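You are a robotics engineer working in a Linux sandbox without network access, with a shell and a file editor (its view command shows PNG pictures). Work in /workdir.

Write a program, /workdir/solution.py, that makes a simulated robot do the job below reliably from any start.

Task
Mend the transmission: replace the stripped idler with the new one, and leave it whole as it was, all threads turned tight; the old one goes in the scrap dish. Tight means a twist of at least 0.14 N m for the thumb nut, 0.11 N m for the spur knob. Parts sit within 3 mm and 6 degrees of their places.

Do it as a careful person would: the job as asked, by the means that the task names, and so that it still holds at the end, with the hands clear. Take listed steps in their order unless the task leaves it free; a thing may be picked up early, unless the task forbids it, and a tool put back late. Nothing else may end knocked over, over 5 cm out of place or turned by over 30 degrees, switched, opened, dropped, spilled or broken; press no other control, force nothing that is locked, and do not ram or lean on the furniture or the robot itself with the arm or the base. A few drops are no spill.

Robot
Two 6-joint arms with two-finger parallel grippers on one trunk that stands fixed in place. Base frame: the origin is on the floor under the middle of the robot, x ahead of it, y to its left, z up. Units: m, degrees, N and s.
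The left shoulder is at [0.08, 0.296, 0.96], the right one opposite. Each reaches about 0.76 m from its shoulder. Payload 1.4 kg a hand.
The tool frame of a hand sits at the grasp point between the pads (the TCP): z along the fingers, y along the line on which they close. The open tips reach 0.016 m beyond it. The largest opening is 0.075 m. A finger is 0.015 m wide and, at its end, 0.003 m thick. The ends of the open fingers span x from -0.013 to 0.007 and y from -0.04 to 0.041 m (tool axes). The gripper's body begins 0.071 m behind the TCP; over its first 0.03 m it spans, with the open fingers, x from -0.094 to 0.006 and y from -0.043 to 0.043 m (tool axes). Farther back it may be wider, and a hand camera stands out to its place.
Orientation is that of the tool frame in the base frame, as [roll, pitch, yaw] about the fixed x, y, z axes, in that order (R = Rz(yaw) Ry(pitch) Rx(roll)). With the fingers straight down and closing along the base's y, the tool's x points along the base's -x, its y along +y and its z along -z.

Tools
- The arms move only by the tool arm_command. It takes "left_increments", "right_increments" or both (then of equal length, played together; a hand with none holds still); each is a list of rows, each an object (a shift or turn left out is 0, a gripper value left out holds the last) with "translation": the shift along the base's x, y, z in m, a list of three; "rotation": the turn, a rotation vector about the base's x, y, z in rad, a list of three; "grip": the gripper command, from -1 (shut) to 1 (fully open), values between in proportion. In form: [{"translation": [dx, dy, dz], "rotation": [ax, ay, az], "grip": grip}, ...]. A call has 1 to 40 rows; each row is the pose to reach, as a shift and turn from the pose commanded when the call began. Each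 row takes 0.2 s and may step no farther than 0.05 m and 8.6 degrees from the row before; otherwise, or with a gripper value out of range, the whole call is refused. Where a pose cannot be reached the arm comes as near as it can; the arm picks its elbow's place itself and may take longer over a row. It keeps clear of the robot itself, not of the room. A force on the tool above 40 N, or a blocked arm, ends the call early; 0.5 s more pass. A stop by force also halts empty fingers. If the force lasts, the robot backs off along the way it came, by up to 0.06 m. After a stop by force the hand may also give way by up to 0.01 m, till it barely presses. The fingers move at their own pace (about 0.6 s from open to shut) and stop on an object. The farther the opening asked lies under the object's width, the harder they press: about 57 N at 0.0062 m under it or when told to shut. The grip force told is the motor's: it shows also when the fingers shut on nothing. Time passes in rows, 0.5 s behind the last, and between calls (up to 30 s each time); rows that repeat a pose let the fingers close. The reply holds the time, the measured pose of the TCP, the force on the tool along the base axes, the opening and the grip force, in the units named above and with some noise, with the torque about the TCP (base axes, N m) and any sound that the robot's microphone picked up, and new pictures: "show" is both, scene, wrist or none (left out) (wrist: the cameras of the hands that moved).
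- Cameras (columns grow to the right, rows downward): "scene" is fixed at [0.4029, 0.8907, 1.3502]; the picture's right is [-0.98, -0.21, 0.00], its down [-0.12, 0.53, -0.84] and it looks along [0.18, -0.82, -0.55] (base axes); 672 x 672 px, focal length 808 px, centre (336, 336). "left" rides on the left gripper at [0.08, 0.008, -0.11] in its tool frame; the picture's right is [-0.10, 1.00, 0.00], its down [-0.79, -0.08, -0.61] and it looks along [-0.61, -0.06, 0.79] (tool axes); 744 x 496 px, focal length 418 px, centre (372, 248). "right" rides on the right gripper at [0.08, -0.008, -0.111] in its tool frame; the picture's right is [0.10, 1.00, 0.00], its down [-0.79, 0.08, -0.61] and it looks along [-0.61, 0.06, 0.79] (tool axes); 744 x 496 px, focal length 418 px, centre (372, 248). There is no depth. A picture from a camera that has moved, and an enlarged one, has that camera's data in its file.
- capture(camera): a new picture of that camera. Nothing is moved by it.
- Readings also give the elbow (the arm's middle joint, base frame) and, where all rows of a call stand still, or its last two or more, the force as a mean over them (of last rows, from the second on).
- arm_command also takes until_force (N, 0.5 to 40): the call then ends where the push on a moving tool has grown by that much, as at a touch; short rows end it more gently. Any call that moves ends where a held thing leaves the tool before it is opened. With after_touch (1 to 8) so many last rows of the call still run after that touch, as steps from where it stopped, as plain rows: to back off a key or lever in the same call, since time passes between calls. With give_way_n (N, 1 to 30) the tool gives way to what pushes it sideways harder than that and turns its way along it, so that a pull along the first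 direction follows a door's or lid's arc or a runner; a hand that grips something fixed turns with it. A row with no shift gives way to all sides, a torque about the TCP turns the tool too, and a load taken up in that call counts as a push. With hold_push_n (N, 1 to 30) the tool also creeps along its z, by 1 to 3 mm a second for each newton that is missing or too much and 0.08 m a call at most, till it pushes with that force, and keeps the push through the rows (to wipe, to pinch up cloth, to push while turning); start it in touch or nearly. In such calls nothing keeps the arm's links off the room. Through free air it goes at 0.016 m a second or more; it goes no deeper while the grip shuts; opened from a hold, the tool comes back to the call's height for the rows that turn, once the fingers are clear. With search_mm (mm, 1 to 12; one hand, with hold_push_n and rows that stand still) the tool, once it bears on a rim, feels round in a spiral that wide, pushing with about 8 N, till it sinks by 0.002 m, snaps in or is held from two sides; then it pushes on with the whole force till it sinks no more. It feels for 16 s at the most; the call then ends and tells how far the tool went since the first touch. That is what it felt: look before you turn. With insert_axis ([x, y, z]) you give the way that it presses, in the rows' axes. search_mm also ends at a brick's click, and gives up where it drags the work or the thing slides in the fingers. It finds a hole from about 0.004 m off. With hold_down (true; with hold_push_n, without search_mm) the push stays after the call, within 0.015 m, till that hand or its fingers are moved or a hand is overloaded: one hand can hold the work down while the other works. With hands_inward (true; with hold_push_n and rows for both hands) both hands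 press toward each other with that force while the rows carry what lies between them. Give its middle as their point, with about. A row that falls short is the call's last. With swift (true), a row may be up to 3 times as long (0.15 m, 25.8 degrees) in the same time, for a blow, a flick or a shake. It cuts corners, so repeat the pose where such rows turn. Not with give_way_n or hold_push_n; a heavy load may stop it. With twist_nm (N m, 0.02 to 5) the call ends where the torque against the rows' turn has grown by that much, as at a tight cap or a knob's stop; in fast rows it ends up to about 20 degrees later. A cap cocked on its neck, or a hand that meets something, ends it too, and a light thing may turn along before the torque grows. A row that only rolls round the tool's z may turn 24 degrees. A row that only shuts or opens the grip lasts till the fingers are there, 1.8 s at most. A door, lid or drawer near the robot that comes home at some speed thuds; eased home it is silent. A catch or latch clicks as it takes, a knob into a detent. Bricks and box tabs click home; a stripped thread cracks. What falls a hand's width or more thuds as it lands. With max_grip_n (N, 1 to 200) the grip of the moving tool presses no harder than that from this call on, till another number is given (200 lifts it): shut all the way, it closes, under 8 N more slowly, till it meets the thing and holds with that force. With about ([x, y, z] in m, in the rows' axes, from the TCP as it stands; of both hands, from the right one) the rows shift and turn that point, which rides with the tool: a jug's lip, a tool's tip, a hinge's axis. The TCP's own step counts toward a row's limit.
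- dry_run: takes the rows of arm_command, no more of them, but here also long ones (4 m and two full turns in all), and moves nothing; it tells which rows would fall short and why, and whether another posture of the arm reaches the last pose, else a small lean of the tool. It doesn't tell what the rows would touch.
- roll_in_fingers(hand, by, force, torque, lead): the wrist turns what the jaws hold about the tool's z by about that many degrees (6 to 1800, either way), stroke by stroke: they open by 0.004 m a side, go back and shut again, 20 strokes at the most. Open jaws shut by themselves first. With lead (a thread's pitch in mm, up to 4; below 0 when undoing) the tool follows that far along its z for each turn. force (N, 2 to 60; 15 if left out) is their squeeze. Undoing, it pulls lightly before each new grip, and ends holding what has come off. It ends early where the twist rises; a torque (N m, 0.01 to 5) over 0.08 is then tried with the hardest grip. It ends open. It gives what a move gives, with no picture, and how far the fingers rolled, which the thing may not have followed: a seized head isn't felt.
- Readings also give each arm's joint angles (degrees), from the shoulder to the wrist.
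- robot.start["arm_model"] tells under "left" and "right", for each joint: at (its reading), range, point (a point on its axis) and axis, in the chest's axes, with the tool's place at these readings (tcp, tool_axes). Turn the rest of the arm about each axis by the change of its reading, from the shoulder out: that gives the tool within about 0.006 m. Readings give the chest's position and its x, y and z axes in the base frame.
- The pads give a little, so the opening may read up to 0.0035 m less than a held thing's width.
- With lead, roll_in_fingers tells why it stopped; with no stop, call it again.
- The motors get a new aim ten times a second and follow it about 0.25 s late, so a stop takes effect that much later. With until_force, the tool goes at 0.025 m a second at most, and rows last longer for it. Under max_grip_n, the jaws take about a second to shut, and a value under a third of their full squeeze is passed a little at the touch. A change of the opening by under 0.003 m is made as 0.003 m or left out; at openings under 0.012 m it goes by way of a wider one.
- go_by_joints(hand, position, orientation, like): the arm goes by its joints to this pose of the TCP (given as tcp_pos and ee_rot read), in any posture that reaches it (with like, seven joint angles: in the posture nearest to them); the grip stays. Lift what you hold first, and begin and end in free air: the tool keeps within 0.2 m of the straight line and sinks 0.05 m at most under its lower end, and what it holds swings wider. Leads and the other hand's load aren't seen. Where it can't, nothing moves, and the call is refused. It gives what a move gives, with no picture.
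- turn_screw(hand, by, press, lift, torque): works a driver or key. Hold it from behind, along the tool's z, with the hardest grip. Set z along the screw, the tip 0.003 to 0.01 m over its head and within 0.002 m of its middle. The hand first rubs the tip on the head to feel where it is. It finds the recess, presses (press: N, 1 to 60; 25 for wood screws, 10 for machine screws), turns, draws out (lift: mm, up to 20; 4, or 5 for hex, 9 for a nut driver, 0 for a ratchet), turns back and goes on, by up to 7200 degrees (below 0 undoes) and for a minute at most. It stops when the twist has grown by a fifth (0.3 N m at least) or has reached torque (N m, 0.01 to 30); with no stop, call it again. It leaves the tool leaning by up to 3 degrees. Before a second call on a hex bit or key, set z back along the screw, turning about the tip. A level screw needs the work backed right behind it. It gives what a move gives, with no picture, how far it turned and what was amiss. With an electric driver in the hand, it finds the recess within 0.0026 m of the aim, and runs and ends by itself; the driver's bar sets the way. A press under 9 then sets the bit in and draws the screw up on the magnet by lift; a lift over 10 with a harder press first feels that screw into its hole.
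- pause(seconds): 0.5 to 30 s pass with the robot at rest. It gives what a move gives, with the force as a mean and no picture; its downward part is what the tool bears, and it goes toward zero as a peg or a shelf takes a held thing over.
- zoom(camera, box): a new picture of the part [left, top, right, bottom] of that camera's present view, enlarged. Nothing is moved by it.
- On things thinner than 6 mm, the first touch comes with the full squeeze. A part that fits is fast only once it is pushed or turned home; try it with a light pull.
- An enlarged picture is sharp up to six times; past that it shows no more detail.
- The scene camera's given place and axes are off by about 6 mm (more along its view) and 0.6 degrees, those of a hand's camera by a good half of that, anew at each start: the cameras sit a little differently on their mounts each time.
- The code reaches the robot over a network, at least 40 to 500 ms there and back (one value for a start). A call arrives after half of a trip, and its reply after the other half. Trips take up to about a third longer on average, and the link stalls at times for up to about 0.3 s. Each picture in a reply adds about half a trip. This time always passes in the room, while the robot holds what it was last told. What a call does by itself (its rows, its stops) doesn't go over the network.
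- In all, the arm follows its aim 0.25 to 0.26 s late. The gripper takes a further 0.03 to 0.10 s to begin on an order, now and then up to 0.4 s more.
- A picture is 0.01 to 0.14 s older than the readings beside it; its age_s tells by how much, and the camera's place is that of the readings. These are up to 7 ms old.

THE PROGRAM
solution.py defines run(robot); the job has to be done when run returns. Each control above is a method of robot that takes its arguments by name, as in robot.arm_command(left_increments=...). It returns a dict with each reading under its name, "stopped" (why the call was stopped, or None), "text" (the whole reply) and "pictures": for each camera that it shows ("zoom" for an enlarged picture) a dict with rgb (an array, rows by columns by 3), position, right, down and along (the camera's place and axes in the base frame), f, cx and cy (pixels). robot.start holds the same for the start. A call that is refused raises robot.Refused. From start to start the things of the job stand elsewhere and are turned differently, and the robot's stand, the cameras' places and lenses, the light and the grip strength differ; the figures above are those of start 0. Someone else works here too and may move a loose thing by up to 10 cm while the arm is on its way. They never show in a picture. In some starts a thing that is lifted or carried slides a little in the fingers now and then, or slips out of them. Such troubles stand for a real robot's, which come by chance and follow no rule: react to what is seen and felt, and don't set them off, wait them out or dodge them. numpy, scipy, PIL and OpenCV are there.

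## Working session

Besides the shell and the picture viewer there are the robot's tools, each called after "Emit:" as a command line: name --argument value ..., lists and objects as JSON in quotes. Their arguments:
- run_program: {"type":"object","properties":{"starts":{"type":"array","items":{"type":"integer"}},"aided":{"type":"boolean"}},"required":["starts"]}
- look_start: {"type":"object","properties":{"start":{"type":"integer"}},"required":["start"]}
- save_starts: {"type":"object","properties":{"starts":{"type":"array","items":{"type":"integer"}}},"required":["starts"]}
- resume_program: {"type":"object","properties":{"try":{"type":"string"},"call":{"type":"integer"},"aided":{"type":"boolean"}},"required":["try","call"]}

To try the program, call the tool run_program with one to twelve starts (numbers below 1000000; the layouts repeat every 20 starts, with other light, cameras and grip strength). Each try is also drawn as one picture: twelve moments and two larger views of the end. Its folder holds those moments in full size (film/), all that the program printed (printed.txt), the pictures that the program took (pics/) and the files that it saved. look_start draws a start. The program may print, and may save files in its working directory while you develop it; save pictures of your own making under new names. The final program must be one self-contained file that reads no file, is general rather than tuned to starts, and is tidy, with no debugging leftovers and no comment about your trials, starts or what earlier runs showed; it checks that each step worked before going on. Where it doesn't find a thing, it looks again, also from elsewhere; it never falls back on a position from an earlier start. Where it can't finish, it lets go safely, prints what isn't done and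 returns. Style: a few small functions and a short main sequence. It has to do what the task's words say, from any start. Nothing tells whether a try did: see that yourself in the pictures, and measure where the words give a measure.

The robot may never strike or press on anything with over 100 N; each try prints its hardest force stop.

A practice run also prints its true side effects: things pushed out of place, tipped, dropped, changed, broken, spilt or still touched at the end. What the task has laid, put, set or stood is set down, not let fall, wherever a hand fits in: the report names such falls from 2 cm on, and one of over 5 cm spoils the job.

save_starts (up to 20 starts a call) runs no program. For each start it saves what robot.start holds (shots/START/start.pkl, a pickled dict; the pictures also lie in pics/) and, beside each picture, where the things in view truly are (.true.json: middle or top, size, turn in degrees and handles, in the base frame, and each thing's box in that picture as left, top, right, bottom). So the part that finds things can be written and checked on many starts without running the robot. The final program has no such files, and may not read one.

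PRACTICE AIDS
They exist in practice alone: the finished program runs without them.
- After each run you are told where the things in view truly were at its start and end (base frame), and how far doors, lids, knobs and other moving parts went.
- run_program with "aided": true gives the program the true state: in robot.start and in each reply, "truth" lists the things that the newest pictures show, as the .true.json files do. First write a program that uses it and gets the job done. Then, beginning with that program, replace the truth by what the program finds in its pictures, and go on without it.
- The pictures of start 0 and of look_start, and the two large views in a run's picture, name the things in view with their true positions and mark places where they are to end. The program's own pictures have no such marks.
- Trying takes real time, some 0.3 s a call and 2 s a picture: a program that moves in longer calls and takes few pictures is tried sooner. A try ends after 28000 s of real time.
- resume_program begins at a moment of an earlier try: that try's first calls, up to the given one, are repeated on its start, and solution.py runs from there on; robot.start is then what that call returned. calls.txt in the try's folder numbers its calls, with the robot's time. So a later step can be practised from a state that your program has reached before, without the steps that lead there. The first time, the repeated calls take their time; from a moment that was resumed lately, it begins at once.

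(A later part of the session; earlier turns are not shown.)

```bash
cd /workdir; cat dev/job.py
```

```text
# ---------------------------------------------------------------- the bench: getting about and finding things

CARRY = 0.105  # the pads' height at which a held part clears the gearbox
LEANS = (20, 25, 15, 30, 10, 35)
CELL = 5 * MM
GRID = np.stack(np.meshgrid(np.arange(-0.3, 0.2, CELL), np.arange(-0.4, 0.4, CELL), [0.], indexing='ij'), -1)[:, :, 0]
STATIONS = [np.array([x, y, TABLE]) for x in (0.44, 0.3, 0.58) for y in (0.15, -0.08, 0.36, -0.3)]  # base frame
MARGIN = 6 * MM * np.vstack([np.eye(3), -np.eye(3)])
SIGHT_LINE = np.array([0, -0.28, 1])  # the camera's ray through the part of its picture that the fingers leave free


class Bench:
    def __init__(self, robot):
        self.left, self.right = self.arms = Arm(robot, 'left'), Arm(robot, 'right')
        self.active = self.right
        self.parts, self.dish = make_parts(), Dish('scrap dish')
        self.bare = np.zeros(GRID.shape[:2], bool)

    def gearbox(self):
        return BASE + [solid for part in self.parts if part.fitted for solid in part.placed()]

    def loose(self, *but):
        apart = (*but, self.left.part, self.right.part)
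        return [thing for thing in (*self.parts, self.dish)
                if thing.place is not None and not thing.fitted and thing not in apart]

    def solids(self, *but):
        return self.gearbox() + [solid for thing in self.loose(*but) for solid in thing.placed()]

    def holder(self, part):
        return next((arm for arm in self.arms if arm.part is part), None)


def raised(hand, height=CARRY):
    return shifted(hand, Z * max(0, height - apply(hand, GRASP)[2]))


def can_work(arm, hand):
    return arm.reaches(hand) and arm.reaches(raised(hand), bend=28)


def can_just_work(arm, hand):
    sides = (shifted(hand, np.array([side, 0, -1]) * (5 * MM + arm.caution)) for side in (-1, 1))
    return arm.could_run(raised(arm.aim), raised(hand), *sides)


def travel(arm, target, *first):
    """Goes to a pose at the height for carrying, turning the wrist the way that it has room for."""
    start, end = raised(arm.aim), raised(target)
    midway = turned(start, start[:3, 3], (spin_of(end) - spin_of(start)) / 2)
    arm.go(start, *first, shifted(midway, gap(start, end)[:3] / 2), end, target)


def rest(arm):
    travel(arm, inv(arm.box) @ hand_at(np.array([0.29, 0.45 if arm.side == 'left' else -0.45, TABLE + 0.2]), 0, 12))


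def use(bench, arm):
    """Takes the other arm out of the way."""
    if bench.active is not arm:
        rest(bench.active)
        bench.active = arm
    return arm


def easy_yaws(arm, point, yaws=None):
    """Yaws for the hand at a point, the easiest for the arm first."""
    way = point - apply(inv(arm.box), arm.points[0])
    bearing = np.degrees(np.arctan2(way[1], way[0]))
    return sorted((yaw for yaw in yaws or range(-120, 121, 15) if abs(yaw - bearing) < 115),
                  key=lambda yaw: abs(yaw - 0.7 * bearing))


def viewpoint(arm, point, distance):
    """A pose from which the arm's camera sees a point of the table, or None."""
    for yaw in easy_yaws(arm, point)[:9]:
        for lean in (12, 20, 30, 3):
            hand = hand_at(np.zeros(3), yaw, lean)
            hand = shifted(hand, point - apply(hand @ arm.lens, distance * SIGHT_LINE / norm(SIGHT_LINE)))
            if apply(hand, GRASP)[2] >= CARRY and arm.reaches(hand):
                return hand
    return None


def hide(picture, points):
    picture.hide(apply(inv(picture.pose), points))


def sight(bench, arm):
    """Takes a picture. Where it shows the gearbox, the arm learns from it where its hand truly is."""
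    picture = arm.look()
    if arm.part:
        hide(picture, apply(arm.load, [corner + side for corner in arm.part.corners for side in MARGIN]))
    if picture.shows(picture.project(apply(inv(picture.pose), BASE[2].corners()))).mean() > 0.2:
        spread, search = ((0.02, 0.06), 0.12) if arm.lessons < 2 else ((4 * MM, 0.015), 8 * MM)
        seen, share = locate(picture, bench.gearbox(), [np.eye(4)], spread, search)
        if share > 0.6:
            arm.learn(seen)
            picture.pose = arm.tool @ arm.lens
    return picture


def scan(bench, arm):
    """Takes a picture and notes where it shows bare table."""
    picture = sight(bench, arm)
    pixels = picture.project(apply(inv(picture.pose), GRID))
    steep = norm((GRID - picture.pose[:3, 3])[..., :2], axis=-1) < 1.8 * picture.pose[2, 3]
    wood = cv2.medianBlur((picture.colours() == WOOD).astype(np.uint8), 5)
    bench.bare = np.where(picture.shows(pixels) & steep, picture.sample(wood, pixels) > 0, bench.bare)
    return picture


def scan_at(bench, arm, point, distance):
    """Goes to scan a point of the table, if the arm can."""
    view = viewpoint(arm, np.array(point), distance)
    if view is None:
        return None
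    travel(use(bench, arm), view)
    return scan(bench, arm)


def find_gearbox(bench):
    arm, spur = use(bench, bench.left), bench.parts[1]
    for station in STATIONS:
        view = viewpoint(arm, apply(inv(arm.box), station), 0.36)
        if view is None:
            continue
        travel(arm, view)
        picture = arm.look()
        for point in blobs(picture, spur.colour, spur.seat[2, 3], spur.radius, on_wood=False):
            guesses = [pose(point) @ spin(yaw) @ pose(-spur.seat[:3, 3] * (1, 1, 0)) for yaw in range(0, 360, 15)]
            seen, share = locate(picture, bench.gearbox(), guesses, (0.01, 0.05), 0.015)
            if share > 0.7:
                level = levelled(seen)
                arm.box, arm.aim = arm.box @ level, inv(level) @ arm.aim
                arm.learn(inv(level) @ seen)
                return
    raise Mishap('the gearbox was not found')


def survey(bench):
    """Has both arms look at the gearbox and at the table about it from several sides."""
    left, right = bench.arms
    for point in ((-0.02, 0.16, 0), (-0.08, 0.03, 0)):
        scan_at(bench, left, point, 0.33)
    for point, yaw in (((-0.05, 0, 0.11), -20), ((0, 0.03, 0.11), -70)):
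        for hand in [hand for lean in LEANS if left.reaches(hand := hand_at(np.array(point), yaw, lean))][:1]:
            travel(use(bench, left), hand)
            scan(bench, left)
    right.box, right.doubt[6:, 6:] = left.box, left.doubt[6:, 6:]
    right.aim = right.tool
    for distance in (0.5, 0.42, 0.34, 0.26):
        scan_at(bench, right, (0, -0.04, 0), distance)


def spins(place, period, step):
    """Guesses at the turn of a thing that is the same again after its period."""
    return [place @ spin(angle) for angle in np.arange(-period / 2, period / 2 - 0.1, step)] if period else [place]


def inspect(arm, part, guess, spread, search, ground=WOOD, hidden=()):
    """The pose of a part from an enlarged picture, or None."""
    picture = arm.look(apply(guess, 0.7 * part.height * Z), part.radius + search + 4 * MM)
    for solid in hidden:
        hide(picture, solid.corners())
    pitch = part.teeth and 360 / part.teeth
    place, share = locate(picture, part.detail, spins(guess, pitch, pitch / 6), spread, search, ground)
    if share < part.likeness:
        return None
    if isinstance(part, Spur):
        bore = locate(picture, HEXAGON, spins(place, 60, 10), (0.2 * MM, 0.03), 0.3 * MM)[0]
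        place = place @ spin(spin_of(inv(place) @ bore))
    return place


def spot(bench, arm, picture, thing):
    """Notes where the picture shows a loose thing, and tells whether it does."""
    hide(picture, BASE[0].corners())
    hide(picture, np.vstack([solid.corners() for solid in bench.gearbox()[2:]]))
    for other in bench.loose(thing):
        if other.colour == thing.colour and other.radius < 0.03:
            hide(picture, apply(other.place, other.corners))
    turns = [spin(angle) for angle in (range(-90, 90, 12) if thing.oblong else [0])]
    before = spin(0 if thing.place is None else spin_of(thing.place))
    fits = [locate(picture, thing.solids, [pose(point) @ before @ more for more in turns], (6 * MM, 0.04),
                   0.6 * thing.radius) for point in blobs(picture, thing.colour, 0.7 * thing.height, thing.radius)]
    for place, share in sorted(fits, key=lambda found: -found[1]):
        if share > 0.55 and (thing.oblong or inspect(arm, thing, place, (6 * MM, 0.04), 4 * MM) is not None):
            top = picture.project(apply(inv(picture.pose) @ place, thing.height * Z))
            thing.place = pose(picture.at_height(top, thing.height) * (1, 1, 0)) @ spin(spin_of(place))
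            return True
    return False


def tour(bench, start):
    """A point of the table and then all stations, the nearest to it first."""
    stations = [apply(inv(bench.left.box), station) * (1, 1, 0) for station in STATIONS]
    return sorted([start, *stations], key=lambda point: norm(point - start))


def search(bench, thing, spot=spot):
    """Looks for a loose thing where it was last, then from station to station."""
    last = np.array([-0.05, -0.15, 0]) if thing.place is None else thing.place[:3, 3] * (1, 1, 0)
    for point in tour(bench, last):
        for arm in sorted(bench.arms, key=lambda arm: arm is not bench.active):
            picture = scan_at(bench, arm, point, 0.33)
            if picture and spot(bench, arm, picture, thing):
                say('found', thing.name, thing.place[:3, 3] * 1e3, spin_of(thing.place), tilt_of(thing.place), err(bench, thing))  # dev
                return
            if picture:
                break
    thing.dropped = True
    raise Mishap(f'the {thing.name} was not found')


# ---------------------------------------------------------------- choosing how to hold

def is_clear(arm, hand, opening, solids):
    """Whether the open hand and its camera's view of the pads stay clear of some solids."""
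    outline = np.vstack([finger_edges(opening)[::4, :3], BODY, CAMERA, np.linspace(GRASP, arm.lens[:3, 3], 30)[4:]])
    return not any(solid.covers(apply(hand, outline), 5 * MM) for solid in solids)


def stances(bench, ways, part, point, yaws=None, test=can_work, but=None):
    """Yields for each way (arm, lean) that has one a pose in which it holds the part with its foot on the point."""
    solids = bench.solids(part, but)
    for arm, lean in ways:
        for yaw in yaws or easy_yaws(arm, point)[:11]:
            hand = hand_at(point + part.grasp, yaw, lean)
            if is_clear(arm, hand, part.opening, solids) and test(arm, hand):
                yield arm, lean, hand
                break


def best_stances(bench, takers, *where, **more):
    """Easy stances, those of the takers first; failing these, one at the edge of an arm's reach."""
    easy = [(arm, lean) for lean in (*LEANS, 40) for arm in bench.arms if (arm, lean) not in takers]
    edge = [(arm, lean) for lean in (0, 40, 10, 30) for arm in bench.arms]
    return (list(stances(bench, takers + easy, *where, **more))
            or list(islice(stances(bench, edge, *where, test=can_just_work, **more), 1)))


def grip_yaws(part):
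    """The yaws from which a part with flats can be gripped, first the one that keeps its turn. Else None."""
    if part.period < 60:
        return None
    steps = sorted(range(-120, 121, part.period) if part.period < 360 else [0], key=abs)
    return [(spin_of(part.place) + part.yaws[0] + step + 180) % 360 - 180 for step in steps]


def seat_yaws(arm, lean, part):
    return [yaw for yaw in part.yaws if can_work(arm, hand_at(apply(part.seat, part.grasp), yaw, lean))]


def fitters(bench, part):
    """The ways (arm, lean) to work on the part at its seat, the best first."""
    counts = {lean: min(len(seat_yaws(bench.left, lean, part)), 8) for lean in LEANS}
    if not any(counts.values()):
        raise Mishap(f'the seat of the {part.name} is out of reach')
    return [(bench.left, lean) for lean in sorted(LEANS, key=lambda lean: -counts[lean])
            if counts[lean] > 0.6 * max(counts.values())]


def room(bench):
    """How far each point of the grid lies from all that is not bare table."""
    free = cv2.distanceTransform(np.pad(bench.bare, 1).astype(np.uint8), cv2.DIST_L2, 5)[1:-1, 1:-1] * CELL
    for thing in bench.loose():
        free = np.minimum(free, norm(GRID - thing.place[:3, 3], axis=-1) - thing.radius)
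    return free


def parking(bench, arm, part, takers):
    """A cell of the grid where the held part has room and one of the takers can reach it, and a yaw for the hand."""
    best = (-0.1, 0.05, 0) if takers[0][0] is arm else apply(inv(arm.box), (0.33, 0, TABLE))
    for margin in (25 * MM, 12 * MM):
        cells = [tuple(3 * cell) for cell in np.argwhere(room(bench)[::3, ::3] > part.radius + margin)]
        for cell in sorted(cells, key=lambda cell: norm(GRID[cell] - best)):
            for *_, hand in stances(bench, [(arm, arm.lean)], part, GRID[cell]):
                if any(stances(bench, takers[:3], part, GRID[cell])):
                    return cell, spin_of(hand)
    return None, None


# ---------------------------------------------------------------- picking up and setting down

SHUT = 0.


def close_in(arm, hand, on_face=False):
    """Lowers the open fingers about a part, on a gear until their tips rest on its face."""
    above = shifted(hand, 0.013 * Z)
    arm.go(above)
    arm.settle(above, 1.3 * MM)
    arm.go(shifted(arm.aim, -0.013 * Z), speed=0.15)
    arm.settle(hand, tries=8, axes=(1, 1, 0 if on_face else 0.6))
    if on_face:
        arm.go(shifted(arm.aim, -7 * MM * Z), speed=0.1)


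def grip(arm, part, place):
    """Shuts the fingers on a part that stands at this place."""
    arm.go(SHUT, max_grip_n=50)
    say('grip', part.name, arm=arm)  # dev
    if abs(arm.width - part.width) > 2.5 * MM:
        raise Mishap(f'the fingers missed the {part.name}')
    held = inv(arm.tool) @ place
    arm.part, arm.held = part, shifted(held, -Y * apply(held, part.grasp)[1])


def check_grip(arm):
    """Looks how the part now sits in the fingers, and tells whether it was made out."""
    place = inspect(arm, arm.part, arm.load, (2 * MM, 0.05), 6 * MM, GREY)
    if place is not None:
        say('in hand', arm.part.name, gap(arm.load, place) * [1e3, 1e3, 1e3, 57.3, 57.3, 57.3], err(arm, arm.part, place))  # dev
        arm.held = inv(arm.tool) @ place
    else: say('MISHAP? not made out in hand', arm.part.name)  # dev
    return place is not None


def release(arm):
    part, arm.part = arm.part, None
    arm.go(arm.aim, arm.aim, max(part.opening, arm.width + 8 * MM))
    arm.go(shifted(arm.aim, 0.03 * Z))


def carrying(arm, place, yaw, period=0):
    """The tool's pose, at about this yaw, that has the held part at a place, but for a turn by its period."""
    angle = yaw - spin_of(place @ inv(arm.held))
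    angle = (angle + 180) % 360 - 180
    return place @ spin(round(angle / period) * period if period else angle) @ inv(arm.held)


def pick(bench, part, takers):
    """Picks a part off the table. If it is no longer where it was, it is only looked for."""
    choices = best_stances(bench, takers, part, part.place[:3, 3], grip_yaws(part))
    if not choices:
< truncated lines 339-365 >
...3]], arm.push
    while (len(heights) < 4 or heights[-4] - heights[-1] > 2.5 * MM) and heights[-1] > -0.02 and arm.push < push + 11:
        arm.go(shifted(arm.aim, -4 * MM * Z), speed=0.07)
        heights.append(arm.load[2, 3] - place[2, 3])
    arm.go(shifted(arm.aim, 0.6 * (arm.tool - arm.aim)[2, 3] * Z))
    say('down', part.name, arm.load[:3, 3] * 1e3, np.array(heights) * 1e3, arm=arm)  # dev
    if not -0.02 < heights[-1] < 0.012:
        raise Mishap(f'the {part.name} did not come to rest where it should')
    part.place = levelled(arm.load, place[2, 3])
    release(arm)


def park(bench, part, takers):
    """Sets the held part on the table, at a place that a last look shows to be bare."""
    arm = use(bench, bench.holder(part))
    for station in tour(bench, np.array([-0.1, 0.2, 0])):
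        cell, yaw = parking(bench, arm, part, takers)
        if cell is None:
            scan_at(bench, arm, station, 0.33)
            continue
        hover(bench, arm, pose(GRID[cell]), yaw)
        say('park', part.name, GRID[cell] * 1e3, yaw, room(bench)[cell] * 1e3)  # dev
        if room(bench)[cell] > part.radius + 8 * MM:
            return set_down(arm, pose(GRID[cell]), yaw)
    raise Mishap(f'no room was found for the {part.name}')


# ---------------------------------------------------------------- a part that was dropped

RESTS = [np.eye(3), turn(X * np.pi), *(turn(Z * a) @ turn(X * np.pi / 2) for a in np.radians(range(0, 360, 30)))]
ALL_LEANS = range(-30, 41, 10)


def make_out(bench, arm, part, guesses):
    """Yields poses near the guesses in which the part may lie, each with how much of a new picture it explains."""
    picture = arm.look(apply(guesses[0], part.middle), 8 * part.radius)
    taken = [solid for solid in bench.solids(part, bench.dish) if solid.sharp]
    for place in guesses:
        for reach in (0.6, 0.1):
            place, share = locate(picture, part.solids, [place], (0.01, 0.3), reach * part.radius, SHINY)
        middle = apply(place, [part.middle])
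        if share > 0.6 and middle[0, 2] > 0 and not any(solid.covers(middle, -MM) for solid in taken):
            yield place, (share - 0.4) * len(seen_edges(picture, inv(picture.pose) @ place, part.solids, SHINY))


def spot_dropped(bench, arm, picture, part):
    """Notes where the picture shows a part, on its post or lying anyhow, and tells whether it does."""
    for solid in bench.solids(part):
        if solid.top == part.colour or part.colour == WHITE and solid.top in (GREY, SHINY):
            hide(picture, solid.corners())
    rests = [spin(spin_of(part.place) + angle)[:3, :3] for angle in range(-90, 90, 15)] if part.oblong else RESTS
    fits = list(make_out(bench, arm, part, [shifted(part.seat, rise * MM * Z) for rise in (0, 7, 14)]))
    for point in blobs(picture, part.colour, 0.01, part.radius, on_wood=False):
        pixel = picture.project(apply(inv(picture.pose), point + 0.01 * Z))
        guesses = [pose(picture.at_height(pixel, height), rest) @ pose(-part.middle)
                   for height in (0.01, 0.035) for rest in rests]
        fits += make_out(bench, arm, part, guesses) if point[0] < 0.1 else []
    part.place = max(fits, key=lambda found: found[1], default=[part.place])[0]
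    say('fits', *[f'{apply(p, part.middle) * 1e3} {tilt_of(p):.0f} {s:.0f};' for p, s in sorted(fits, key=lambda f: -f[1])[:5]])  # dev
    return bool(fits)


def body_grip(part, yaw, lean):
    """The tool's pose that has the pads on the widest of a part, however that lies."""
    return raised(hand_at(apply(part.place, part.middle), yaw, lean), 9 * MM)


def best_turn(bench, part, opening):
    """An arm, a yaw and a lean to take the part with, and the lean that then has it nearest to upright."""
    def badness(plan):
        yaw, lean, then = plan
        upright = body_grip(part, yaw, then) @ inv(body_grip(part, yaw, lean)) @ part.place
        return tilt_of(upright) + 0.1 * (abs(lean - 20) + abs(then - 20)) + 0.03 * abs(yaw)
    yaws = [(spin_of(part.place) + side) % 360 - 180 for side in (90, 270)] if part.oblong else range(-120, 121, 10)
    plans = [min(product([yaw], [lean], ALL_LEANS), key=badness) for yaw in yaws for lean in ALL_LEANS]
    solids = bench.solids(part, bench.dish)
    for slack, (yaw, lean, then), arm in product((0, 0.008, 0.025), sorted(plans, key=badness), bench.arms):
        hand = body_grip(part, yaw, lean)
        if is_clear(arm, shifted(hand, slack * Z), opening, solids) and can_work(arm, hand):
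            return arm, yaw, lean, then
    raise Mishap(f'the {part.name} is out of reach')


def turn_over(bench, part):
    """Takes a part that is hard to get at, and puts it where there is room, as upright as the wrist allows."""
    opening, part.dropped = min(part.girth + 16 * MM, OPEN), True
    arm, yaw, lean, arm.lean = best_turn(bench, part, opening)
    say('turn over', part.name, arm.side, yaw, lean, arm.lean)  # dev
    travel(use(bench, arm), shifted(body_grip(part, yaw, lean), 0.04 * Z), opening)
    part.place = next(make_out(bench, arm, part, [part.place]), [part.place])[0]
    say('close up', apply(part.place, part.middle) * 1e3, tilt_of(part.place), err(bench, part))  # dev
    close_in(arm, body_grip(part, yaw, lean))
    arm.go(SHUT, max_grip_n=50)
    say('body grip', arm=arm)  # dev
    arm.part, arm.held = part, inv(hand_at(part.grasp, yaw - spin_of(part.place), arm.lean))
    arm.go(raised(arm.aim, CARRY + 0.025), speed=0.3)
    park(bench, part, fitters(bench, part))


def rescue(bench, part):
    """Finds a dropped part, and turns it over unless it stands on its post or on the table."""
    search(bench, part, spot_dropped)
    upright, rise = tilt_of(part.place) < 12, apply(part.place, part.corners)[:, 2].max() - part.height
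    if upright and norm(gap(part.seat, part.place)[:2]) < 5 * MM:
        part.place, part.fitted, part.dropped = shifted(part.seat, Z * max(above_seat(part), 2 * PLAY)), True, False
    elif upright and rise < 6 * MM:
        part.place, part.dropped = levelled(part.place), False
    else:
        turn_over(bench, part)


# ---------------------------------------------------------------- taking off

PITCH, THREAD = 1 * MM, 6 * MM
PLAY = 2.5 * MM  # a part that seems no higher than this above its seat is on it


def above_seat(part):
    return part.place[2, 3] - part.seat[2, 3]


def look_at_post(bench, arm, part):
    """Tells whether a fitted part shows on its post, and notes how high it sits."""
    sight(bench, arm)
    truths(part.name[-3:])  # dev
    for guess in (part.place, *(shifted(part.seat, rise * MM * Z) for rise in (0, 7, 14, 21))):
        place = inspect(arm, part, guess, (2 * MM, 0.02), 5 * MM, GREY, SHAFT if isinstance(part, Idler) else ())
        if place is not None and norm(gap(part.seat, place)[:2]) < 5 * MM:
            eye = (arm.tool @ arm.lens)[:3, 3]
            ray, post = apply(place, part.height * Z) - eye, part.seat[:3, 3] - eye
            height = ray[2] * (post[:2] @ ray[:2]) / (ray[:2] @ ray[:2]) - post[2] - part.height
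            say('height', part.name, height * 1e3, (place[:3, 3] - part.seat[:3, 3]) * 1e3)  # dev
            part.place = shifted(part.seat, Z * (height if height > PLAY else 0))
            return True
    say('height: not seen', part.name)  # dev
    return False


def take_hold(bench, part, way):
    """Grips a fitted part, ready to turn it left (way 1) or right (-1). Gives the arm and the turn's end yaws."""
    arm, lean = fitters(bench, part)[0]
    use(bench, arm).lean = lean
    yaws = seat_yaws(arm, lean, part)[::way]
    say('take hold', part.name, arm.lean, yaws)  # dev
    travel(arm, hand_at(apply(part.place, part.grasp) + 0.025 * Z, yaws[0], lean), part.opening)
    seen = look_at_post(bench, arm, part)
    close_in(arm, hand_at(apply(part.place, part.grasp), yaws[0], lean), part.teeth)
    part.fitted = seen
    grip(arm, part, part.place)
    part.fitted = True
    return arm, yaws[0], yaws[-1]


def arc(point, start, end, lean):
    return [hand_at(point, yaw, lean) for yaw in np.linspace(start, end, int(abs(end - start) / 8) + 2)[1:]]


def stroke(arm, part, first, last, **options):
    """Turns the gripped part along its thread, and tells whether twist_nm ended that."""
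    stopped = arm.go(*arc(apply(part.place, part.grasp), first, last, arm.lean), **options)
    height = above_seat(part) + PITCH * (spin_of(arm.tool) - first) / 360
    part.place = shifted(part.seat, Z * np.clip(height, 0, THREAD))
    return stopped


def swing_back(arm, part, yaw):
    """Opens the fingers, turns them back about the part and grips it again."""
    point, arm.part = apply(part.place, part.grasp), None
    arm.go(arm.aim, arm.aim, part.opening, *arc(point, spin_of(arm.aim), yaw, arm.lean))
    arm.settle(hand_at(point, yaw, arm.lean), 1.5 * MM, tries=3)
    grip(arm, part, part.place)


def comes_off(arm, part):
    """Pulls lightly on the gripped part, and tells whether it follows. If not, it is pressed back."""
    aim = arm.aim
    arm.go(shifted(aim, 8 * MM * Z), press=-6, speed=0.3)
    say('pull', (arm.load - part.place)[2, 3] * 1e3, arm=arm)  # dev
    if (arm.load - part.place)[2, 3] < 7 * MM:
        arm.go(aim, press=4, speed=0.3)
        say('back', (arm.load - part.place)[2, 3] * 1e3, arm=arm)  # dev
    return (arm.load - part.place)[2, 3] > 3 * MM


def unscrew(arm, part, first, last):
    for _ in range(int(2 * THREAD / PITCH * 360 / (last - first))):
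        stroke(arm, part, first, last, press=2)
        if above_seat(part) > THREAD - 0.01 * MM and comes_off(arm, part):
            return
        swing_back(arm, part, first)
    raise Mishap(f'the {part.name} does not come off')


def take_off(bench, part):
    arm, first, last = take_hold(bench, part, 1)
    if part.twist:
        unscrew(arm, part, first, last)
    part.fitted = False
    arm.go(raised(arm.aim), speed=0.15)


def fetch(bench, part, takers):
    """Gets the part into the hand of one of the takers (arm, lean), by way of the table if need be."""
    for _ in range(12):
        arm = bench.holder(part)
        if arm and (arm, arm.lean) in takers and not part.dropped:
            checkpoint(bench, 'holding ' + part.name)  # dev
            return use(bench, arm)
        if arm:
            park(bench, part, takers)
        elif part.fitted:
            take_off(bench, part)
        elif part.dropped:
            rescue(bench, part)
        else:
            pick(bench, part, takers)
    raise Mishap(f'the {part.name} could not be picked up')


def lay_aside(bench, part):
    takers = fitters(bench, part)
    fetch(bench, part, takers)
    park(bench, part, takers)


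def scrap(bench, part):
    dish = bench.dish
    search(bench, dish)
    floor = pose(dish.place[:3, 3] + 4 * MM * Z)
    hands = {(arm, lean): hand for arm, lean, hand in best_stances(bench, [], part, floor[:3, 3], but=dish)}
    if not hands:
        raise Mishap(f'the {dish.name} is out of reach')
    arm = fetch(bench, part, list(hands))
    yaw = spin_of(hands[arm, arm.lean])
    guesses = [dish.place @ spin(angle) for angle in (0, -6, 6)]
    place, share = locate(hover(bench, arm, floor, yaw), dish.solids, guesses, (6 * MM, 0.04), 0.02)
    say('dish', share, gap(dish.place, place)[:3] * 1e3)  # dev
    if share < 0.55:
        raise Mishap(f'the {dish.name} is no longer where it was')
    set_down(arm, shifted(floor, gap(dish.place, place)[:3] * (1, 1, 0)), yaw)
    if inspect(arm, part, part.place, (4 * MM, 0.02), 0.012, RED) is None:
        raise Mishap(f'the {part.name} does not show in the {dish.name}')


# ---------------------------------------------------------------- putting on

def feel_home(bench, arm, hand):
    """Lowers the held part until the tool is at this pose. Where it is borne too early, it feels about in a spiral.

    The part is turned to and fro all the while, so that friction lets it slide.
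    """
    part, stuck, height = arm.part, 0, arm.tool[2, 3] - hand[2, 3]
    for k in range(36):
        turns = stuck // 2
        offset = 0.55 * MM * np.sqrt(turns) * np.array([np.cos(2.4 * turns), np.sin(2.4 * turns), 0])
        aim = moved(arm.aim, 0.6 * gap(arm.tool, shifted(hand, offset)))
        aim[2, 3] = arm.tool[2, 3] - (1 if stuck else 5) * MM
        arm.go(*(turned(aim, arm.load[:3, 3], side * part.rock) for side in (1, -1)), aim, press=5 if stuck else 0)
        before = arm.load[:3, 3]  # dev
        if part.twist or part.teeth and stuck:
            sight(bench, arm)
        last, height = height, arm.tool[2, 3] - hand[2, 3]
        say('  feel', k, stuck, before * 1e3, arm.load[:3, 3] * 1e3, height * 1e3, arm=arm)  # dev
        if last - height < MM:
            if stuck and height < 2 * MM and norm(gap(arm.tool, hand)[:2]) < 3.5 * MM:
                arm.go(aim)
                return
            stuck += 1
    raise Mishap(f'the {part.name} does not go home')


def put_on(bench, part):
    arm = fetch(bench, part, fitters(bench, part))
    yaws = seat_yaws(arm, arm.lean, part)
    home = shifted(part.seat, THREAD * Z) if part.twist else part.seat

    def over(height, aside=0.):
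        return carrying(arm, shifted(home, (0, aside, height - home[2, 3])), yaws[len(yaws) // 2], part.period)
    travel(arm, over(0.085))
    sight(bench, arm)
    if not check_grip(arm):
        park(bench, part, fitters(bench, part))
        raise Mishap(f'the {part.name} did not sit well in the fingers')
    if isinstance(part, Idler):  # on its way down it has to pass the shaft
        arm.go(over(0.06, -2.5 * MM))
        arm.settle(over(0.06, -2.5 * MM), 1.5 * MM)
    arm.go(shifted(arm.aim, Z * (part.post + 6 * MM - arm.load[2, 3])), speed=0.15)
    sight(bench, arm)
    arm.settle(over(part.post + 4 * MM))
    checkpoint(bench, 'over ' + part.name)  # dev
    feel_home(bench, arm, over(home[2, 3]))
    part.fitted, part.place = True, home
    release(arm)
    if not look_at_post(bench, arm, part):
        part.place = shifted(home, 2 * PLAY * Z)
    if not is_on(part):
        raise Mishap(f'the {part.name} is not on its seat')


def is_on(part):
    return part.fitted and above_seat(part) < PLAY + (THREAD if part.twist else 0)


def tighten(bench, part):
    """Turns a part down its thread until it has borne its twist in two strokes running."""
    arm, first, last = take_hold(bench, part, -1)
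    stops = 0
    for _ in range(int(2 * THREAD / PITCH * 360 / (first - last))):
        stops = stops + 1 if stroke(arm, part, first, last, press=3, twist_nm=part.twist) else 0
        say('stroke', stops, spin_of(arm.tool), part.place[2, 3] * 1e3, arm=arm)  # dev
        if stops == 2:
            break
        swing_back(arm, part, first)
    release(arm)
    if stops < 2 or not look_at_post(bench, arm, part) or above_seat(part) > PLAY:
        raise Mishap(f'the {part.name} does not get tight on its seat')


def refit(bench, part):
    if not is_on(part):
        put_on(bench, part)
    if part.twist:
        tighten(bench, part)
```

```bash
cd /workdir; sed -n 335,370p dev/job.py; echo ------; cat dev/main.py dev/things.py dev/drop.py dev/x11.py
```

```text
def pick(bench, part, takers):
    """Picks a part off the table. If it is no longer where it was, it is only looked for."""
    choices = best_stances(bench, takers, part, part.place[:3, 3], grip_yaws(part))
    if not choices:
        return turn_over(bench, part)
    arm, arm.lean, hand = choices[0]
    say('pick', part.name, arm.side, arm.lean, spin_of(hand))  # dev
    travel(use(bench, arm), shifted(hand, 0.03 * Z), part.opening)
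    place = inspect(arm, part, part.place, (4 * MM, 0.02), 0.012)
    if place is None:
        return search(bench, part)
    say('seen', part.name, gap(part.place, place) * [1e3, 1e3, 1e3, 57.3, 57.3, 57.3], err(arm, part, place))  # dev
    yaw = spin_of(hand) + (spin_of(inv(part.place) @ place) if grip_yaws(part) else 0)
    place = levelled(place, place[2, 3])
    close_in(arm, hand_at(apply(place, part.grasp), yaw, arm.lean), part.teeth)
    grip(arm, part, place)
    arm.go(shifted(arm.aim, 0.03 * Z))


def hover(bench, arm, place, yaw):
    """Brings the held part above a place, and gives a picture from there."""
    travel(arm, shifted(carrying(arm, place, yaw), 0.06 * Z))
    check_grip(arm)
    return scan(bench, arm)


def set_down(arm, place, yaw):
    """Lowers the held part until the surface at this place bears it, and lets go."""
    part = arm.part
    arm.go(shifted(carrying(arm, place, yaw), 0.012 * Z), speed=0.4)
    heights, push = [arm.load[2, 3] - place[2, 3]], arm.push
    while (len(heights) < 4 or heights[-4] - heights[-1] > 2.5 * MM) and heights[-1] > -0.02 and arm.push < push + 11:
        arm.go(shifted(arm.aim, -4 * MM * Z), speed=0.07)
        heights.append(arm.load[2, 3] - place[2, 3])
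    arm.go(shifted(arm.aim, 0.6 * (arm.tool - arm.aim)[2, 3] * Z))
    say('down', part.name, arm.load[:3, 3] * 1e3, np.array(heights) * 1e3, arm=arm)  # dev
------


# ---------------------------------------------------------------- the job

def recover(bench):
    """Lifts the hand clear after a mishap. A loose part that it still holds stays in it."""
    arm, part = bench.active, bench.active.part
    if part and not part.fitted and arm.width < 0.6 * part.width:
        part.place, part.dropped, arm.part = levelled(arm.load), True, None
    if not arm.part or part.fitted:
        arm.part = None
        arm.go(np.clip(arm.width + 0.012, 0.02, OPEN))
    arm.go(raised(arm.aim), speed=0.15)
    arm.anchor()


def attempt(bench, step, *things, tries=7):
    """Runs a step, anew after each mishap, and tells whether it worked."""
    for again in range(tries):
        try:
            if again:
                recover(bench)
                checkpoint(bench, 'recovered')  # dev
            step(bench, *things)
            return True
        except (Mishap, bench.left.robot.Refused) as mishap:
            print(f'Trouble: {mishap}')
            say('MISHAP', mishap, arm=bench.active)  # dev
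            bench.active.look()  # dev
            bench.active.robot.capture(camera='scene')  # dev
            truths('')  # dev
    return False


def withdraw(bench):
    """Sets down what is still held, and takes the hands clear."""
    arm = bench.active
    if arm.part:
        park(bench, arm.part, [(arm, arm.lean)])
    rest(arm)


def plan(bench):
    knob, spur, left_nut, right_nut, cover, old, new = bench.parts
    return [('find the gearbox', find_gearbox), ('look over the table', survey),
            *((f'find the {thing.name}', search, thing) for thing in (new, bench.dish)),
            *((f'take off the {part.name}', lay_aside, part) for part in (knob, spur, left_nut, right_nut, cover)),
            (f'scrap the {old.name}', scrap, old),
            *((f'fit the {part.name}', refit, part) for part in (new, cover, left_nut, right_nut, spur, knob))]


def run(robot):
    bench = Bench(robot)
    steps = plan(bench)
    for done, (_, step, *things) in enumerate(steps):
        if skip(bench, done): continue  # dev
        if not attempt(bench, step, *things):
            print('Not done:', ', '.join(name for name, *_ in steps[done:]))
            print('FAILED at step', done)  # dev
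            attempt(bench, recover, tries=1)
            break
    attempt(bench, withdraw)


# ---------------------------------------------------------------- the things

SHAFT = [disc(0, 30, radius, 24, top, SHINY, sides=12, sharp=False) for radius, top in ((7.5, 49), (5.5, 59), (3, 73))]
BASE = [block(0, -2, 45.7, 103.7, 0, 7.5, GREY, WOOD), block(0, -5, 39.5, 26.6, 9, 15.8, RED),
        block(0, -5, 27.2, 52.7, 9.3, 24.5, BLACK, radius=6.5), block(0, 0, 9.7, 79.6, 9.3, 24.5, BLACK),
        *(mark(35 * a, 93 * b - 2, 1.5, 10.8, HOLE, sides=12) for a, b in SIGNS),
        *(disc(0, y, 3, 24, 56, SHINY, sides=12, sharp=False) for y in (70, -70)), *SHAFT,
        disc(0, -29, 23, 22, 32.2, BRASS, sides=16, sharp=False), disc(0, -29, 10, 32, 41.2, BRASS, sides=12, sharp=False)]
HEXAGON = [mark(0, 0, 9.4, 13.97), mark(0, 0, 6.08, 14, sides=6)]


class Thing:
    """A shape about the middle of its foot, the turn after which it is the same again, and where it was last."""
    oblong, fitted, dropped, place = False, False, False, None

    def __init__(self, name):
        self.name, self.corners = name, np.vstack([solid.corners() for solid in self.solids])
        self.radius, self.height = norm(self.corners[:, :2], axis=1).max(), self.corners[:, 2].max()

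    def placed(self):
        return [solid.placed(self.place) for solid in self.solids]


class Dish(Thing):
    colour, oblong, solids = RED, True, [block(0, 0, 45, 60, 0, 25, RED, radius=8)]


class Part(Thing):
    """A part of the transmission.

    detail is its shape from close by, post the height at which its foot meets what it slides onto, grasp the height
    of the pads above its foot, and yaws are the hand's yaws that have room at its seat.
    """
    likeness, teeth, period, twist, rock, yaws = 0.5, 0, 0, 0, 7, range(-90, 46, 15)

    def __init__(self, name, y, z, fitted=True, angle=0):
        super().__init__(name)
        self.seat = pose(np.array([0, y, z]) * MM) @ spin(angle)
        self.fitted, self.place = fitted, self.seat if fitted else None
        body = self.solids[0].corners()
        self.middle, self.girth = body.mean(0), np.ptp(body[:, 0])


class Knob(Part):
    colour, twist, post, grasp, width, opening = RED, 0.17, 73 * MM, 8 * MM * Z, 22.6 * MM, 37 * MM
    solids = [disc(0, 0, 11.6, 0, 12.3, RED), disc(0, 0, 8.4, 12.3, 14, RED), mark(0, 0, 2.7, -0.1, HOLE)]
    detail = [mark(0, 0, 11.3, 12.5), mark(0, 0, 8.4, 14)]


class Spur(Part):
    colour, teeth, post, grasp, width, opening = BLUE, 45, 59 * MM, 13 * MM * Z, 17.3 * MM, 32 * MM
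    period, yaws = 60, (-60,)
    solids = [disc(0, 0, 22.5, 0, 6, BLUE), disc(0, 0, 10, 6, 14, BLUE)]
    detail = [*gear(45, 6, BLUE), disc(0, 0, 10, 6, 13.5, BLUE, sharp=False), HEXAGON[0]]


class Nut(Part):
    colour, twist, post, grasp, width, opening = WHITE, 0.2, 56 * MM, 10.5 * MM * Z, 18.7 * MM, 33 * MM
    solids = [disc(0, 0, 9.4, 4.3, 14.9, WHITE, WOOD), disc(0, 0, 6.6, 0, 4.3, WOOD),
              *(mark(0, 0, 3.25, z, HOLE) for z in (-0.1, 15))]
    detail = [mark(0, 0, 9.25, 14.97), mark(0, 0, 3.25, 15)]


class Cover(Part):
    colour, post, grasp, width, opening = BLACK, 56 * MM, 13 * MM * Z, 54.6 * MM, 69 * MM
    oblong, period, rock, yaws = True, 360, 2, (-90,)
    solids = detail = [block(0, -5, 27.2, 52.7, 0.5, 20.1, BLACK, radius=6.5), block(0, 0, 9.7, 79.6, 0.5, 21, BLACK)]


class Idler(Part):
    teeth, post, grasp, width, opening = 28, 39 * MM, 17.5 * MM * Z, 14 * MM, 22 * MM
    period, rock, yaws = 360 / 28, 4, (-87,)

    def __init__(self, name, colour, fitted, likeness):
        self.colour, self.likeness = colour, likeness
        self.solids = [disc(0, 0, 14.2, 0, 10, colour), disc(0, 0, 7.5, 10, 18.9, colour),
                       *(mark(0, 0, 3.1, z, HOLE) for z in (-0.1, 19))]
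        self.detail = [*gear(28, 10, colour), disc(0, 0, 7.5, 10, 18.4, colour, sharp=False),
                       mark(0, 0, 5.54, 18.97), mark(0, 0, 3.1, 19)]
        super().__init__(name, 7, 22.2, fitted, self.period / 2)


def make_parts():
    return [Knob('spur knob', 30, 63), Spur('spur gear', 30, 49), Nut('left thumb nut', 70, 46),
            Nut('right thumb nut', -70, 46), Cover('cover', 0, 25),
            Idler('stripped idler', BRASS, True, 0.35), Idler('new idler', WHITE, False, 0.5)]


# ---- dev: lets carried things fall on purpose, to practise the recovery
import random
DROP=dict(p=0.3,n=0,rng=None,armed=None,part=None,steps=set(),most=4)
_go=Arm.go
def _dropping_go(self,*steps,speed=1.,press=0.,**options):
    d=DROP; part=self.part
    if d['rng'] is None: d['rng']=random.Random(int(abs(self.robot.start['left_tcp_pos'][0])*1e6+self.f*1e3)+NCALL[0]+SALT)
    rng=d['rng']
    if part is not d['part']:
        d['part']=part; d['armed']=rng.uniform(0.0,0.16) if part and rng.random()<d['p'] and d['n']<d['most'] and STEP[0] not in d['steps'] and not part.dropped else None
    if part and not part.fitted and d['armed'] is not None and not press and not options and all(np.ndim(s) for s in steps):
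        last=self.aim
        for i,s in enumerate(steps):
            way=gap(last,s); L=norm(way[:3])*(min(apply(s,GRASP)[2],apply(last,GRASP)[2])>0.06)
            if L>d['armed']:
                at=moved(last,way*d['armed']/L); d['armed']=None; d['n']+=1; d['steps'].add(STEP[0])
                _go(self,*steps[:i],at,speed=speed)
                say('DROP',part.name,self.load[:3,3]*1e3)
                self.part=None
                _go(self,part.width+0.006,moved(at,way*min(0.01/L,1)),self.aim,SHUT,SHUT)
                self.part=part
                self.robot.capture(camera='scene'); truths(part.name[-3:])
                raise Mishap('drop')
            d['armed']-=L; last=s
    return _go(self,*steps,speed=speed,press=press,**options)
Arm.go=_dropping_go
SALT=0


def attempt(bench, step, *things, tries=4, _attempt=attempt):
    return _attempt(bench, step, *things, tries=tries)
```

```bash
cd /workdir; cat dev/vis.py
```

```text
"""Replaces the stripped idler of the transmission and puts the transmission together again.

Shapes are given in mm; all else is in m. Poses are 4 x 4 matrices in the gearbox's frame, whose origin lies on the
table under the middle of the cover, with y toward the shaft and z up.
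"""
from itertools import islice, product

import cv2
import numpy as np
from scipy.spatial.transform import Rotation

MM = 1e-3
X, Y, Z = np.eye(3)
inv, norm = np.linalg.inv, np.linalg.norm


class Mishap(Exception):
    """A step went wrong in a way that another try may mend."""


# ---------------------------------------------------------------- poses

def pose(position=(0, 0, 0), rotation=np.eye(3)):
    matrix = np.eye(4)
    matrix[:3, :3], matrix[:3, 3] = rotation, position
    return matrix


def turn(vector):
    return Rotation.from_rotvec(vector).as_matrix()


def turn_of(matrix):
    return Rotation.from_matrix(matrix[:3, :3]).as_rotvec()


def spin(degrees):
    return pose(rotation=turn(Z * np.radians(degrees)))


def spin_of(matrix):
    return np.degrees(np.arctan2(-matrix[0, 1], matrix[1, 1]))


def tilt_of(matrix):
    return np.degrees(np.arccos(np.clip(matrix[2, 2], -1, 1)))


def levelled(matrix, height=0.):
    return pose((*matrix[:2, 3], height)) @ spin(spin_of(matrix))


def apply(matrix, points):
    return np.asarray(points) @ matrix[:3, :3].T + matrix[:3, 3]


def shifted(matrix, by):
    return pose(by) @ matrix


def turned(matrix, about, degrees):
    return pose(about) @ spin(degrees) @ pose(-about) @ matrix


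def gap(start, end):
    return np.r_[end[:3, 3] - start[:3, 3], turn_of(end @ inv(start))]


def moved(matrix, by):
    return pose(matrix[:3, 3] + by[:3], turn(by[3:]) @ matrix[:3, :3])


# ---------------------------------------------------------------- shapes

WOOD, GREY, BLACK, RED, BLUE, WHITE, HOLE, BRASS, SHINY = range(9)
# lightness, red against green, yellow against blue
COLOURS = np.array([(0, .2, .55), (0, 0, 0), (-1.2, 0, 0), (-.6, 1.6, .8), (-.8, -.7, -1.1),
                    (.2, 0, .05), (-1.8, 0, 0), (-.5, .3, .9), (np.nan,) * 3])


class Prism:
    """An upright convex solid with the colours of its top and its sides. If not sharp, it only hides others."""

    def __init__(self, outline, low, high, top, side=None, sharp=True):
        self.outline, self.low, self.high = np.array(outline) * MM, low * MM, high * MM
        self.top, self.side, self.sharp = top, top if side is None else side, sharp
        self.sides = np.roll(self.outline, -1, 0) - self.outline
        outward = self.sides[:, ::-1] * (1, -1) / norm(self.sides, axis=1)[:, None]
        self.normals = np.vstack([Z, -Z, np.c_[outward, np.zeros(len(outward))]])
        self.offsets = np.r_[self.high, -self.low, (outward * self.outline).sum(1)]

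    def placed(self, place):
        outline = apply(place, np.c_[self.outline, np.zeros(len(self.outline))])[:, :2]
        return Prism(outline / MM, (self.low + place[2, 3]) / MM, (self.high + place[2, 3]) / MM,
                     self.top, self.side, self.sharp)

    def corners(self):
        return np.vstack([np.c_[self.outline, np.full(len(self.outline), z)] for z in (self.low, self.high)])

    def covers(self, points, margin):
        """Whether any of the points lies in the solid, under it or within the margin of that."""
        return np.delete(points @ self.normals.T - self.offsets < margin, 1, axis=1).all(1).any()

    def hit(self, eye, rays):
        """How far along each ray the solid is met, and the colour there."""
        rate = rays @ self.normals.T
        reach = (self.offsets - self.normals @ eye) / np.where(rate == 0, 1e-12, rate)
        entry = np.where(rate < 0, reach, -np.inf)
        near, far = entry.max(1), np.where(rate >= 0, reach, np.inf).min(1)
        return np.where((near < far) & (near > 0), near, np.inf), np.where(entry.argmax(1) == 0, self.top, self.side)

    def edges(self, eye, spacing):
        """Points on the rims and on the upright contours, with their directions."""
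        lengths = norm(self.sides, axis=1)
        ends = np.cumsum(lengths)
        along = np.linspace(0, ends[-1], max(12, int(ends[-1] / spacing)), endpoint=False) + 1e-4
        i = np.searchsorted(ends, along)
        way = self.sides[i] / lengths[i, None]
        rim = self.outline[i] + way * (along - ends[i] + lengths[i])[:, None]
        levels = (self.high, self.low) if self.high - self.low > 0.5 * MM else (self.high,)
        rows = [np.c_[rim, np.full(len(rim), z), way, np.zeros(len(rim))] for z in levels]
        facing = self.normals[2:] @ eye > self.offsets[2:]
        heights = np.arange(self.low + spacing / 2, self.high, spacing)
        rows += [[*corner, z, *Z] for corner in self.outline[facing != np.roll(facing, 1)] for z in heights]
        return np.vstack(rows)


SIGNS = ((1, 1), (-1, 1), (-1, -1), (1, -1))


def block(x, y, half_x, half_y, *rest, radius=0., **more):
    steps = np.linspace(0, 90, 5) if radius else [45]
    return Prism([(x + sx * (half_x - radius) + radius * np.cos(a), y + sy * (half_y - radius) + radius * np.sin(a))
                  for k, (sx, sy) in enumerate(SIGNS) for a in np.radians(np.add(steps, 90 * k))], *rest, **more)


def disc(x, y, radius, *rest, sides=32, **more):
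    angles = np.linspace(0, 2 * np.pi, sides, endpoint=False)
    return Prism(np.c_[x + radius * np.cos(angles), y + radius * np.sin(angles)], *rest, **more)


def mark(x, y, radius, z, colour=SHINY, sides=40):
    return disc(x, y, radius, z, z + 0.02, colour, sides=sides)


def gear(teeth, height, colour):
    flank = np.array([(-1.3, 1.03, 0), (0, 0.76, 0), (1, 0.36, 0)]) + X * teeth / 2
    tooth = np.vstack([flank * (1, -1, 1), flank[::-1]])
    return [disc(0, 0, teeth / 2 - 1.2, 0, height, colour, SHINY, sharp=False),
            *(Prism(apply(spin(360 * k / teeth), tooth)[:, :2], 0, height, colour, SHINY) for k in range(teeth))]


def cast(solids, eye, rays, ground):
    hits = [solid.hit(eye, rays) for solid in solids]
    depth, colour = np.array([h[0] for h in hits]), np.array([h[1] for h in hits])
    first = depth.argmin(0), np.arange(len(rays))
    return depth[first], np.where(np.isfinite(depth[first]), colour[first], ground)


# ---------------------------------------------------------------- pictures

class Picture:
    def __init__(self, shot):
        self.rgb, self.f = shot['rgb'], shot['f']
        self.centre = np.array([shot['cx'], shot['cy']]) - 0.5
        axes = np.c_[shot['right'], shot['down'], shot['along']]
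        self.pose = pose(shot['position'], Rotation.from_matrix(axes).as_matrix())
        smooth = cv2.GaussianBlur(self.rgb.astype(np.float32), (0, 0), 0.8)
        r, g, b = np.moveaxis(smooth / (smooth.mean(2, keepdims=True) + 20), 2, 0)
        light = np.sqrt(smooth.mean(2) / np.percentile(smooth.mean(2), 70))
        self.features = np.dstack([2.5 * light, r - g, (r + g) / 2 - b]).astype(np.float32)
        self.free = np.ones(self.rgb.shape[:2], np.uint8)

    def project(self, points):
        return self.f * points[..., :2] / np.maximum(points[..., 2:], 1e-3) + self.centre

    def rays(self, pixels):
        pixels = np.asarray(pixels, float)
        return np.concatenate([(pixels - self.centre) / self.f, np.ones_like(pixels[..., :1])], -1)

    def at_height(self, pixel, height):
        ray = self.pose[:3, :3] @ self.rays(pixel)
        return self.pose[:3, 3] + ray * (height - self.pose[2, 3]) / min(ray[2], -1e-3)

    def sample(self, image, pixels):
        pixels = pixels.astype(np.float32)
        return cv2.remap(image, pixels[..., 0], pixels[..., 1], cv2.INTER_LINEAR, borderMode=cv2.BORDER_REPLICATE)

    def shows(self, pixels, margin=3):
        inside = ((pixels > margin) & (pixels < np.array(self.free.shape[::-1]) - margin - 1)).all(-1)
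        return inside & (self.sample(self.free, pixels.reshape(1, -1, 2))[0] > 0).reshape(inside.shape)

    def hide(self, points):
        """Masks the hull of points that are given in the camera's frame."""
        hull = cv2.convexHull(np.round(self.project(points).clip(-1e4, 1e4)).astype(np.int32))
        cv2.fillConvexPoly(self.free, hull, 0)
        cv2.polylines(self.free, [hull], True, 0, int(4 + self.f / 100))

    def across(self, view, edges):
        """Where edge points appear, and the picture's direction across each."""
        at = self.project(apply(view, edges[:, :3]))
        way = self.project(apply(view, edges[:, :3] + 1e-4 * edges[:, 3:6])) - at
        return at, way[:, ::-1] * (1, -1) / (norm(way, axis=1)[:, None] + 1e-9)

    def colours(self):
        """The colour of each pixel, judged against the wood that fills most of the picture's upper half."""
        level = np.log(cv2.GaussianBlur(self.rgb.astype(np.float32), (0, 0), 1.) + 8)
        half = len(level) // 2
        r, g, b = np.moveaxis(level - np.median(level[:half][self.free[:half] > 0], axis=0), 2, 0)
        light, red, yellow = (r + g + b) / 3, r - g, (r + g) / 2 - b
        return np.select([red > 0.45, (yellow < -0.9) & (red < -0.4), (light < -0.3) & (yellow > 0.05), light < -0.65,
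                          yellow < -0.22], [RED, BLUE, BRASS, BLACK, WHITE], WOOD)


def seen_edges(picture, view, solids, ground):
    """Model edges that should show: point, direction, and the change of colour across them, if the ground is known."""
    eye = inv(view)[:3, 3]
    spacing = np.clip(5 * norm(eye) / picture.f, 0.6 * MM, 3 * MM)
    edges = np.vstack([solid.edges(eye, spacing) for solid in solids if solid.sharp])
    at, normal = picture.across(view, edges)
    keep = picture.shows(at)
    keep[keep] = cast(solids, eye, edges[keep, :3] - eye, ground)[0] > 0.997
    edges, at, normal = edges[keep], at[keep], normal[keep]
    before, after = (cast(solids, eye, picture.rays(at + s * normal) @ view[:3, :3], ground)[1] for s in (-1, 1))
    change = np.where(ground == SHINY, np.nan, COLOURS[after] - COLOURS[before])
    return np.c_[edges, change / (norm(change, axis=1)[:, None] + 1e-9)][change.any(1)]


def edge_strength(slopes, change):
    signed = (slopes * np.nan_to_num(change)).sum(-1)
    return np.where(np.isnan(change[..., 0]), norm(slopes, axis=-1), signed)


def match(picture, view, edges, reach):
    """For each edge point the offset in pixels of the likeliest edge in the picture, and its weight."""
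    at, normal = picture.across(view, edges)
    steps = np.arange(-reach - 2, reach + 3)
    line, along = at[:, None] + steps[:, None] * normal[:, None], normal[:, None, ::-1] * (1, -1)
    profile = sum(picture.sample(picture.features, line + s * along) for s in (-1.5, 0, 1.5)) / 3
    strength = edge_strength(profile[:, 2:] - profile[:, :-2], edges[:, None, 6:])
    left, mid, right = strength[:, :-2], strength[:, 1:-1], strength[:, 2:]
    merit = np.where((mid >= left) & (mid > right), mid, 0) * np.exp(-(steps[2:-2] / reach) ** 2)
    best = np.arange(len(edges)), merit.argmax(1)
    left, mid, right = left[best], mid[best], right[best]
    offset = steps[2:-2][best[1]] + np.clip((right - left) / (2 * (2 * mid - left - right) + 1e-9), -1, 1)
    return at, normal, offset, np.clip((mid - 0.03) / 0.08, 0, 1) * (merit[best] > 0) * picture.shows(at)


def best_shift(picture, view, edges, reach):
    """Turns the camera to the shift of the picture at which the model's edges match best; gives the score too."""
    if len(edges) < 20:
        return -1, view
    at, normal = picture.across(view, edges)
    step = max(1., reach / 16)
    smooth = cv2.GaussianBlur(picture.features, (0, 0), step)
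    line = np.arange(-reach, reach + 1, step)
    shifts = np.stack(np.meshgrid(line, line), -1).reshape(-1, 2)
    pick = slice(None, None, 1 + len(at) // 300)
    before, after = (picture.sample(smooth, (at + s * step * normal)[pick, None] + shifts) for s in (-1, 1))
    score = np.tanh(edge_strength(after - before, edges[pick, None, 6:]) / 0.3).mean(0)
    shift = shifts[(score - 0.03 * (norm(shifts, axis=1) / reach) ** 2).argmax()]
    old, new = picture.rays([at.mean(0), at.mean(0) + shift])
    return score.max(), pose(rotation=turn(np.cross(old, new) / norm(old) / norm(new))) @ view


def fit(picture, edges_from, guesses, pivot, spread, search):
    """The pose of a model in the camera's frame, and the share of its edges that were found.

    spread is how far a guess may be off (m, and rad about the pivot); search is the same in pixels.
    """
    starts = [(*best_shift(picture, guess, edges_from(guess), search), guess) for guess in guesses]
    _, view, guess = max(starts, key=lambda start: start[0])
    prior = np.diag(np.repeat(spread, 3) ** -2.)
    for reach in (10, 10, 7, 5, 4, 3, 3):
        if reach in (10, 4):
            edges = edges_from(view)
        if len(edges) < 20:
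            return guess, 0.
        at, normal, offset, weight = match(picture, view, edges, reach)
        points, centre = apply(view, edges[:, :3]), apply(view, pivot)
        rate = np.c_[normal, -(normal * points[:, :2]).sum(1) / points[:, 2]] * (picture.f / points[:, 2:])
        rate = np.c_[rate, np.cross(points - centre, rate)]
        drift = np.r_[centre - apply(guess, pivot), turn_of(view @ inv(guess))]
        step = np.zeros(6)
        for scale in (reach, reach / 2, reach / 3, reach / 4):
            trust = 0.1 * weight / (1 + ((offset - rate @ step) / scale) ** 2) ** 2
            step = np.linalg.solve(rate.T * trust @ rate + prior, rate.T @ (trust * offset) - prior @ drift)
        view = pose(centre + step[:3], turn(step[3:])) @ pose(-centre) @ view
    return view, np.mean((weight > 0.3) & (abs(offset - rate @ step) < 1.5))


def locate(picture, solids, guesses, spread, search, ground=WOOD):
    """Fits solids to the picture from guesses at their pose, which may be off sideways by search (m)."""
    pivot = Z * max(solid.high for solid in solids) * 0.7
    views = [inv(picture.pose) @ guess for guess in guesses]
    view, share = fit(picture, lambda view: seen_edges(picture, view, solids, ground), views, pivot, spread,
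                      search * picture.f / norm(apply(views[0], pivot)))
    trace('locate', picture=picture, solids=solids, guesses=guesses, view=view, share=share, pivot=pivot, spread=spread, search=search, ground=ground)  # dev
    return picture.pose @ view, share


def blobs(picture, colour, height, radius, on_wood=True):
    """Points of the table above which a patch of about this colour and size shows."""
    colours, seen, kernel = picture.colours(), picture.free > 0, np.ones((5, 5))
    mask = cv2.morphologyEx(((colours == colour) & seen).astype(np.uint8), cv2.MORPH_CLOSE, kernel)
    count, labels, stats, middles = cv2.connectedComponentsWithStats(mask)
    for label in range(1, count):
        point = picture.at_height(middles[label], height)
        depth = apply(inv(picture.pose), point)[2]
        if depth < 0.6 and 0.1 < stats[label, cv2.CC_STAT_AREA] * (depth / picture.f / radius) ** 2 / np.pi < 2.5:
            ring = (cv2.dilate((labels == label).astype(np.uint8), kernel, iterations=3) > mask) & seen
            if not on_wood or 2 * np.isin(colours[ring], (WOOD, BRASS)).sum() > ring.sum():
                yield point * (1, 1, 0)
```

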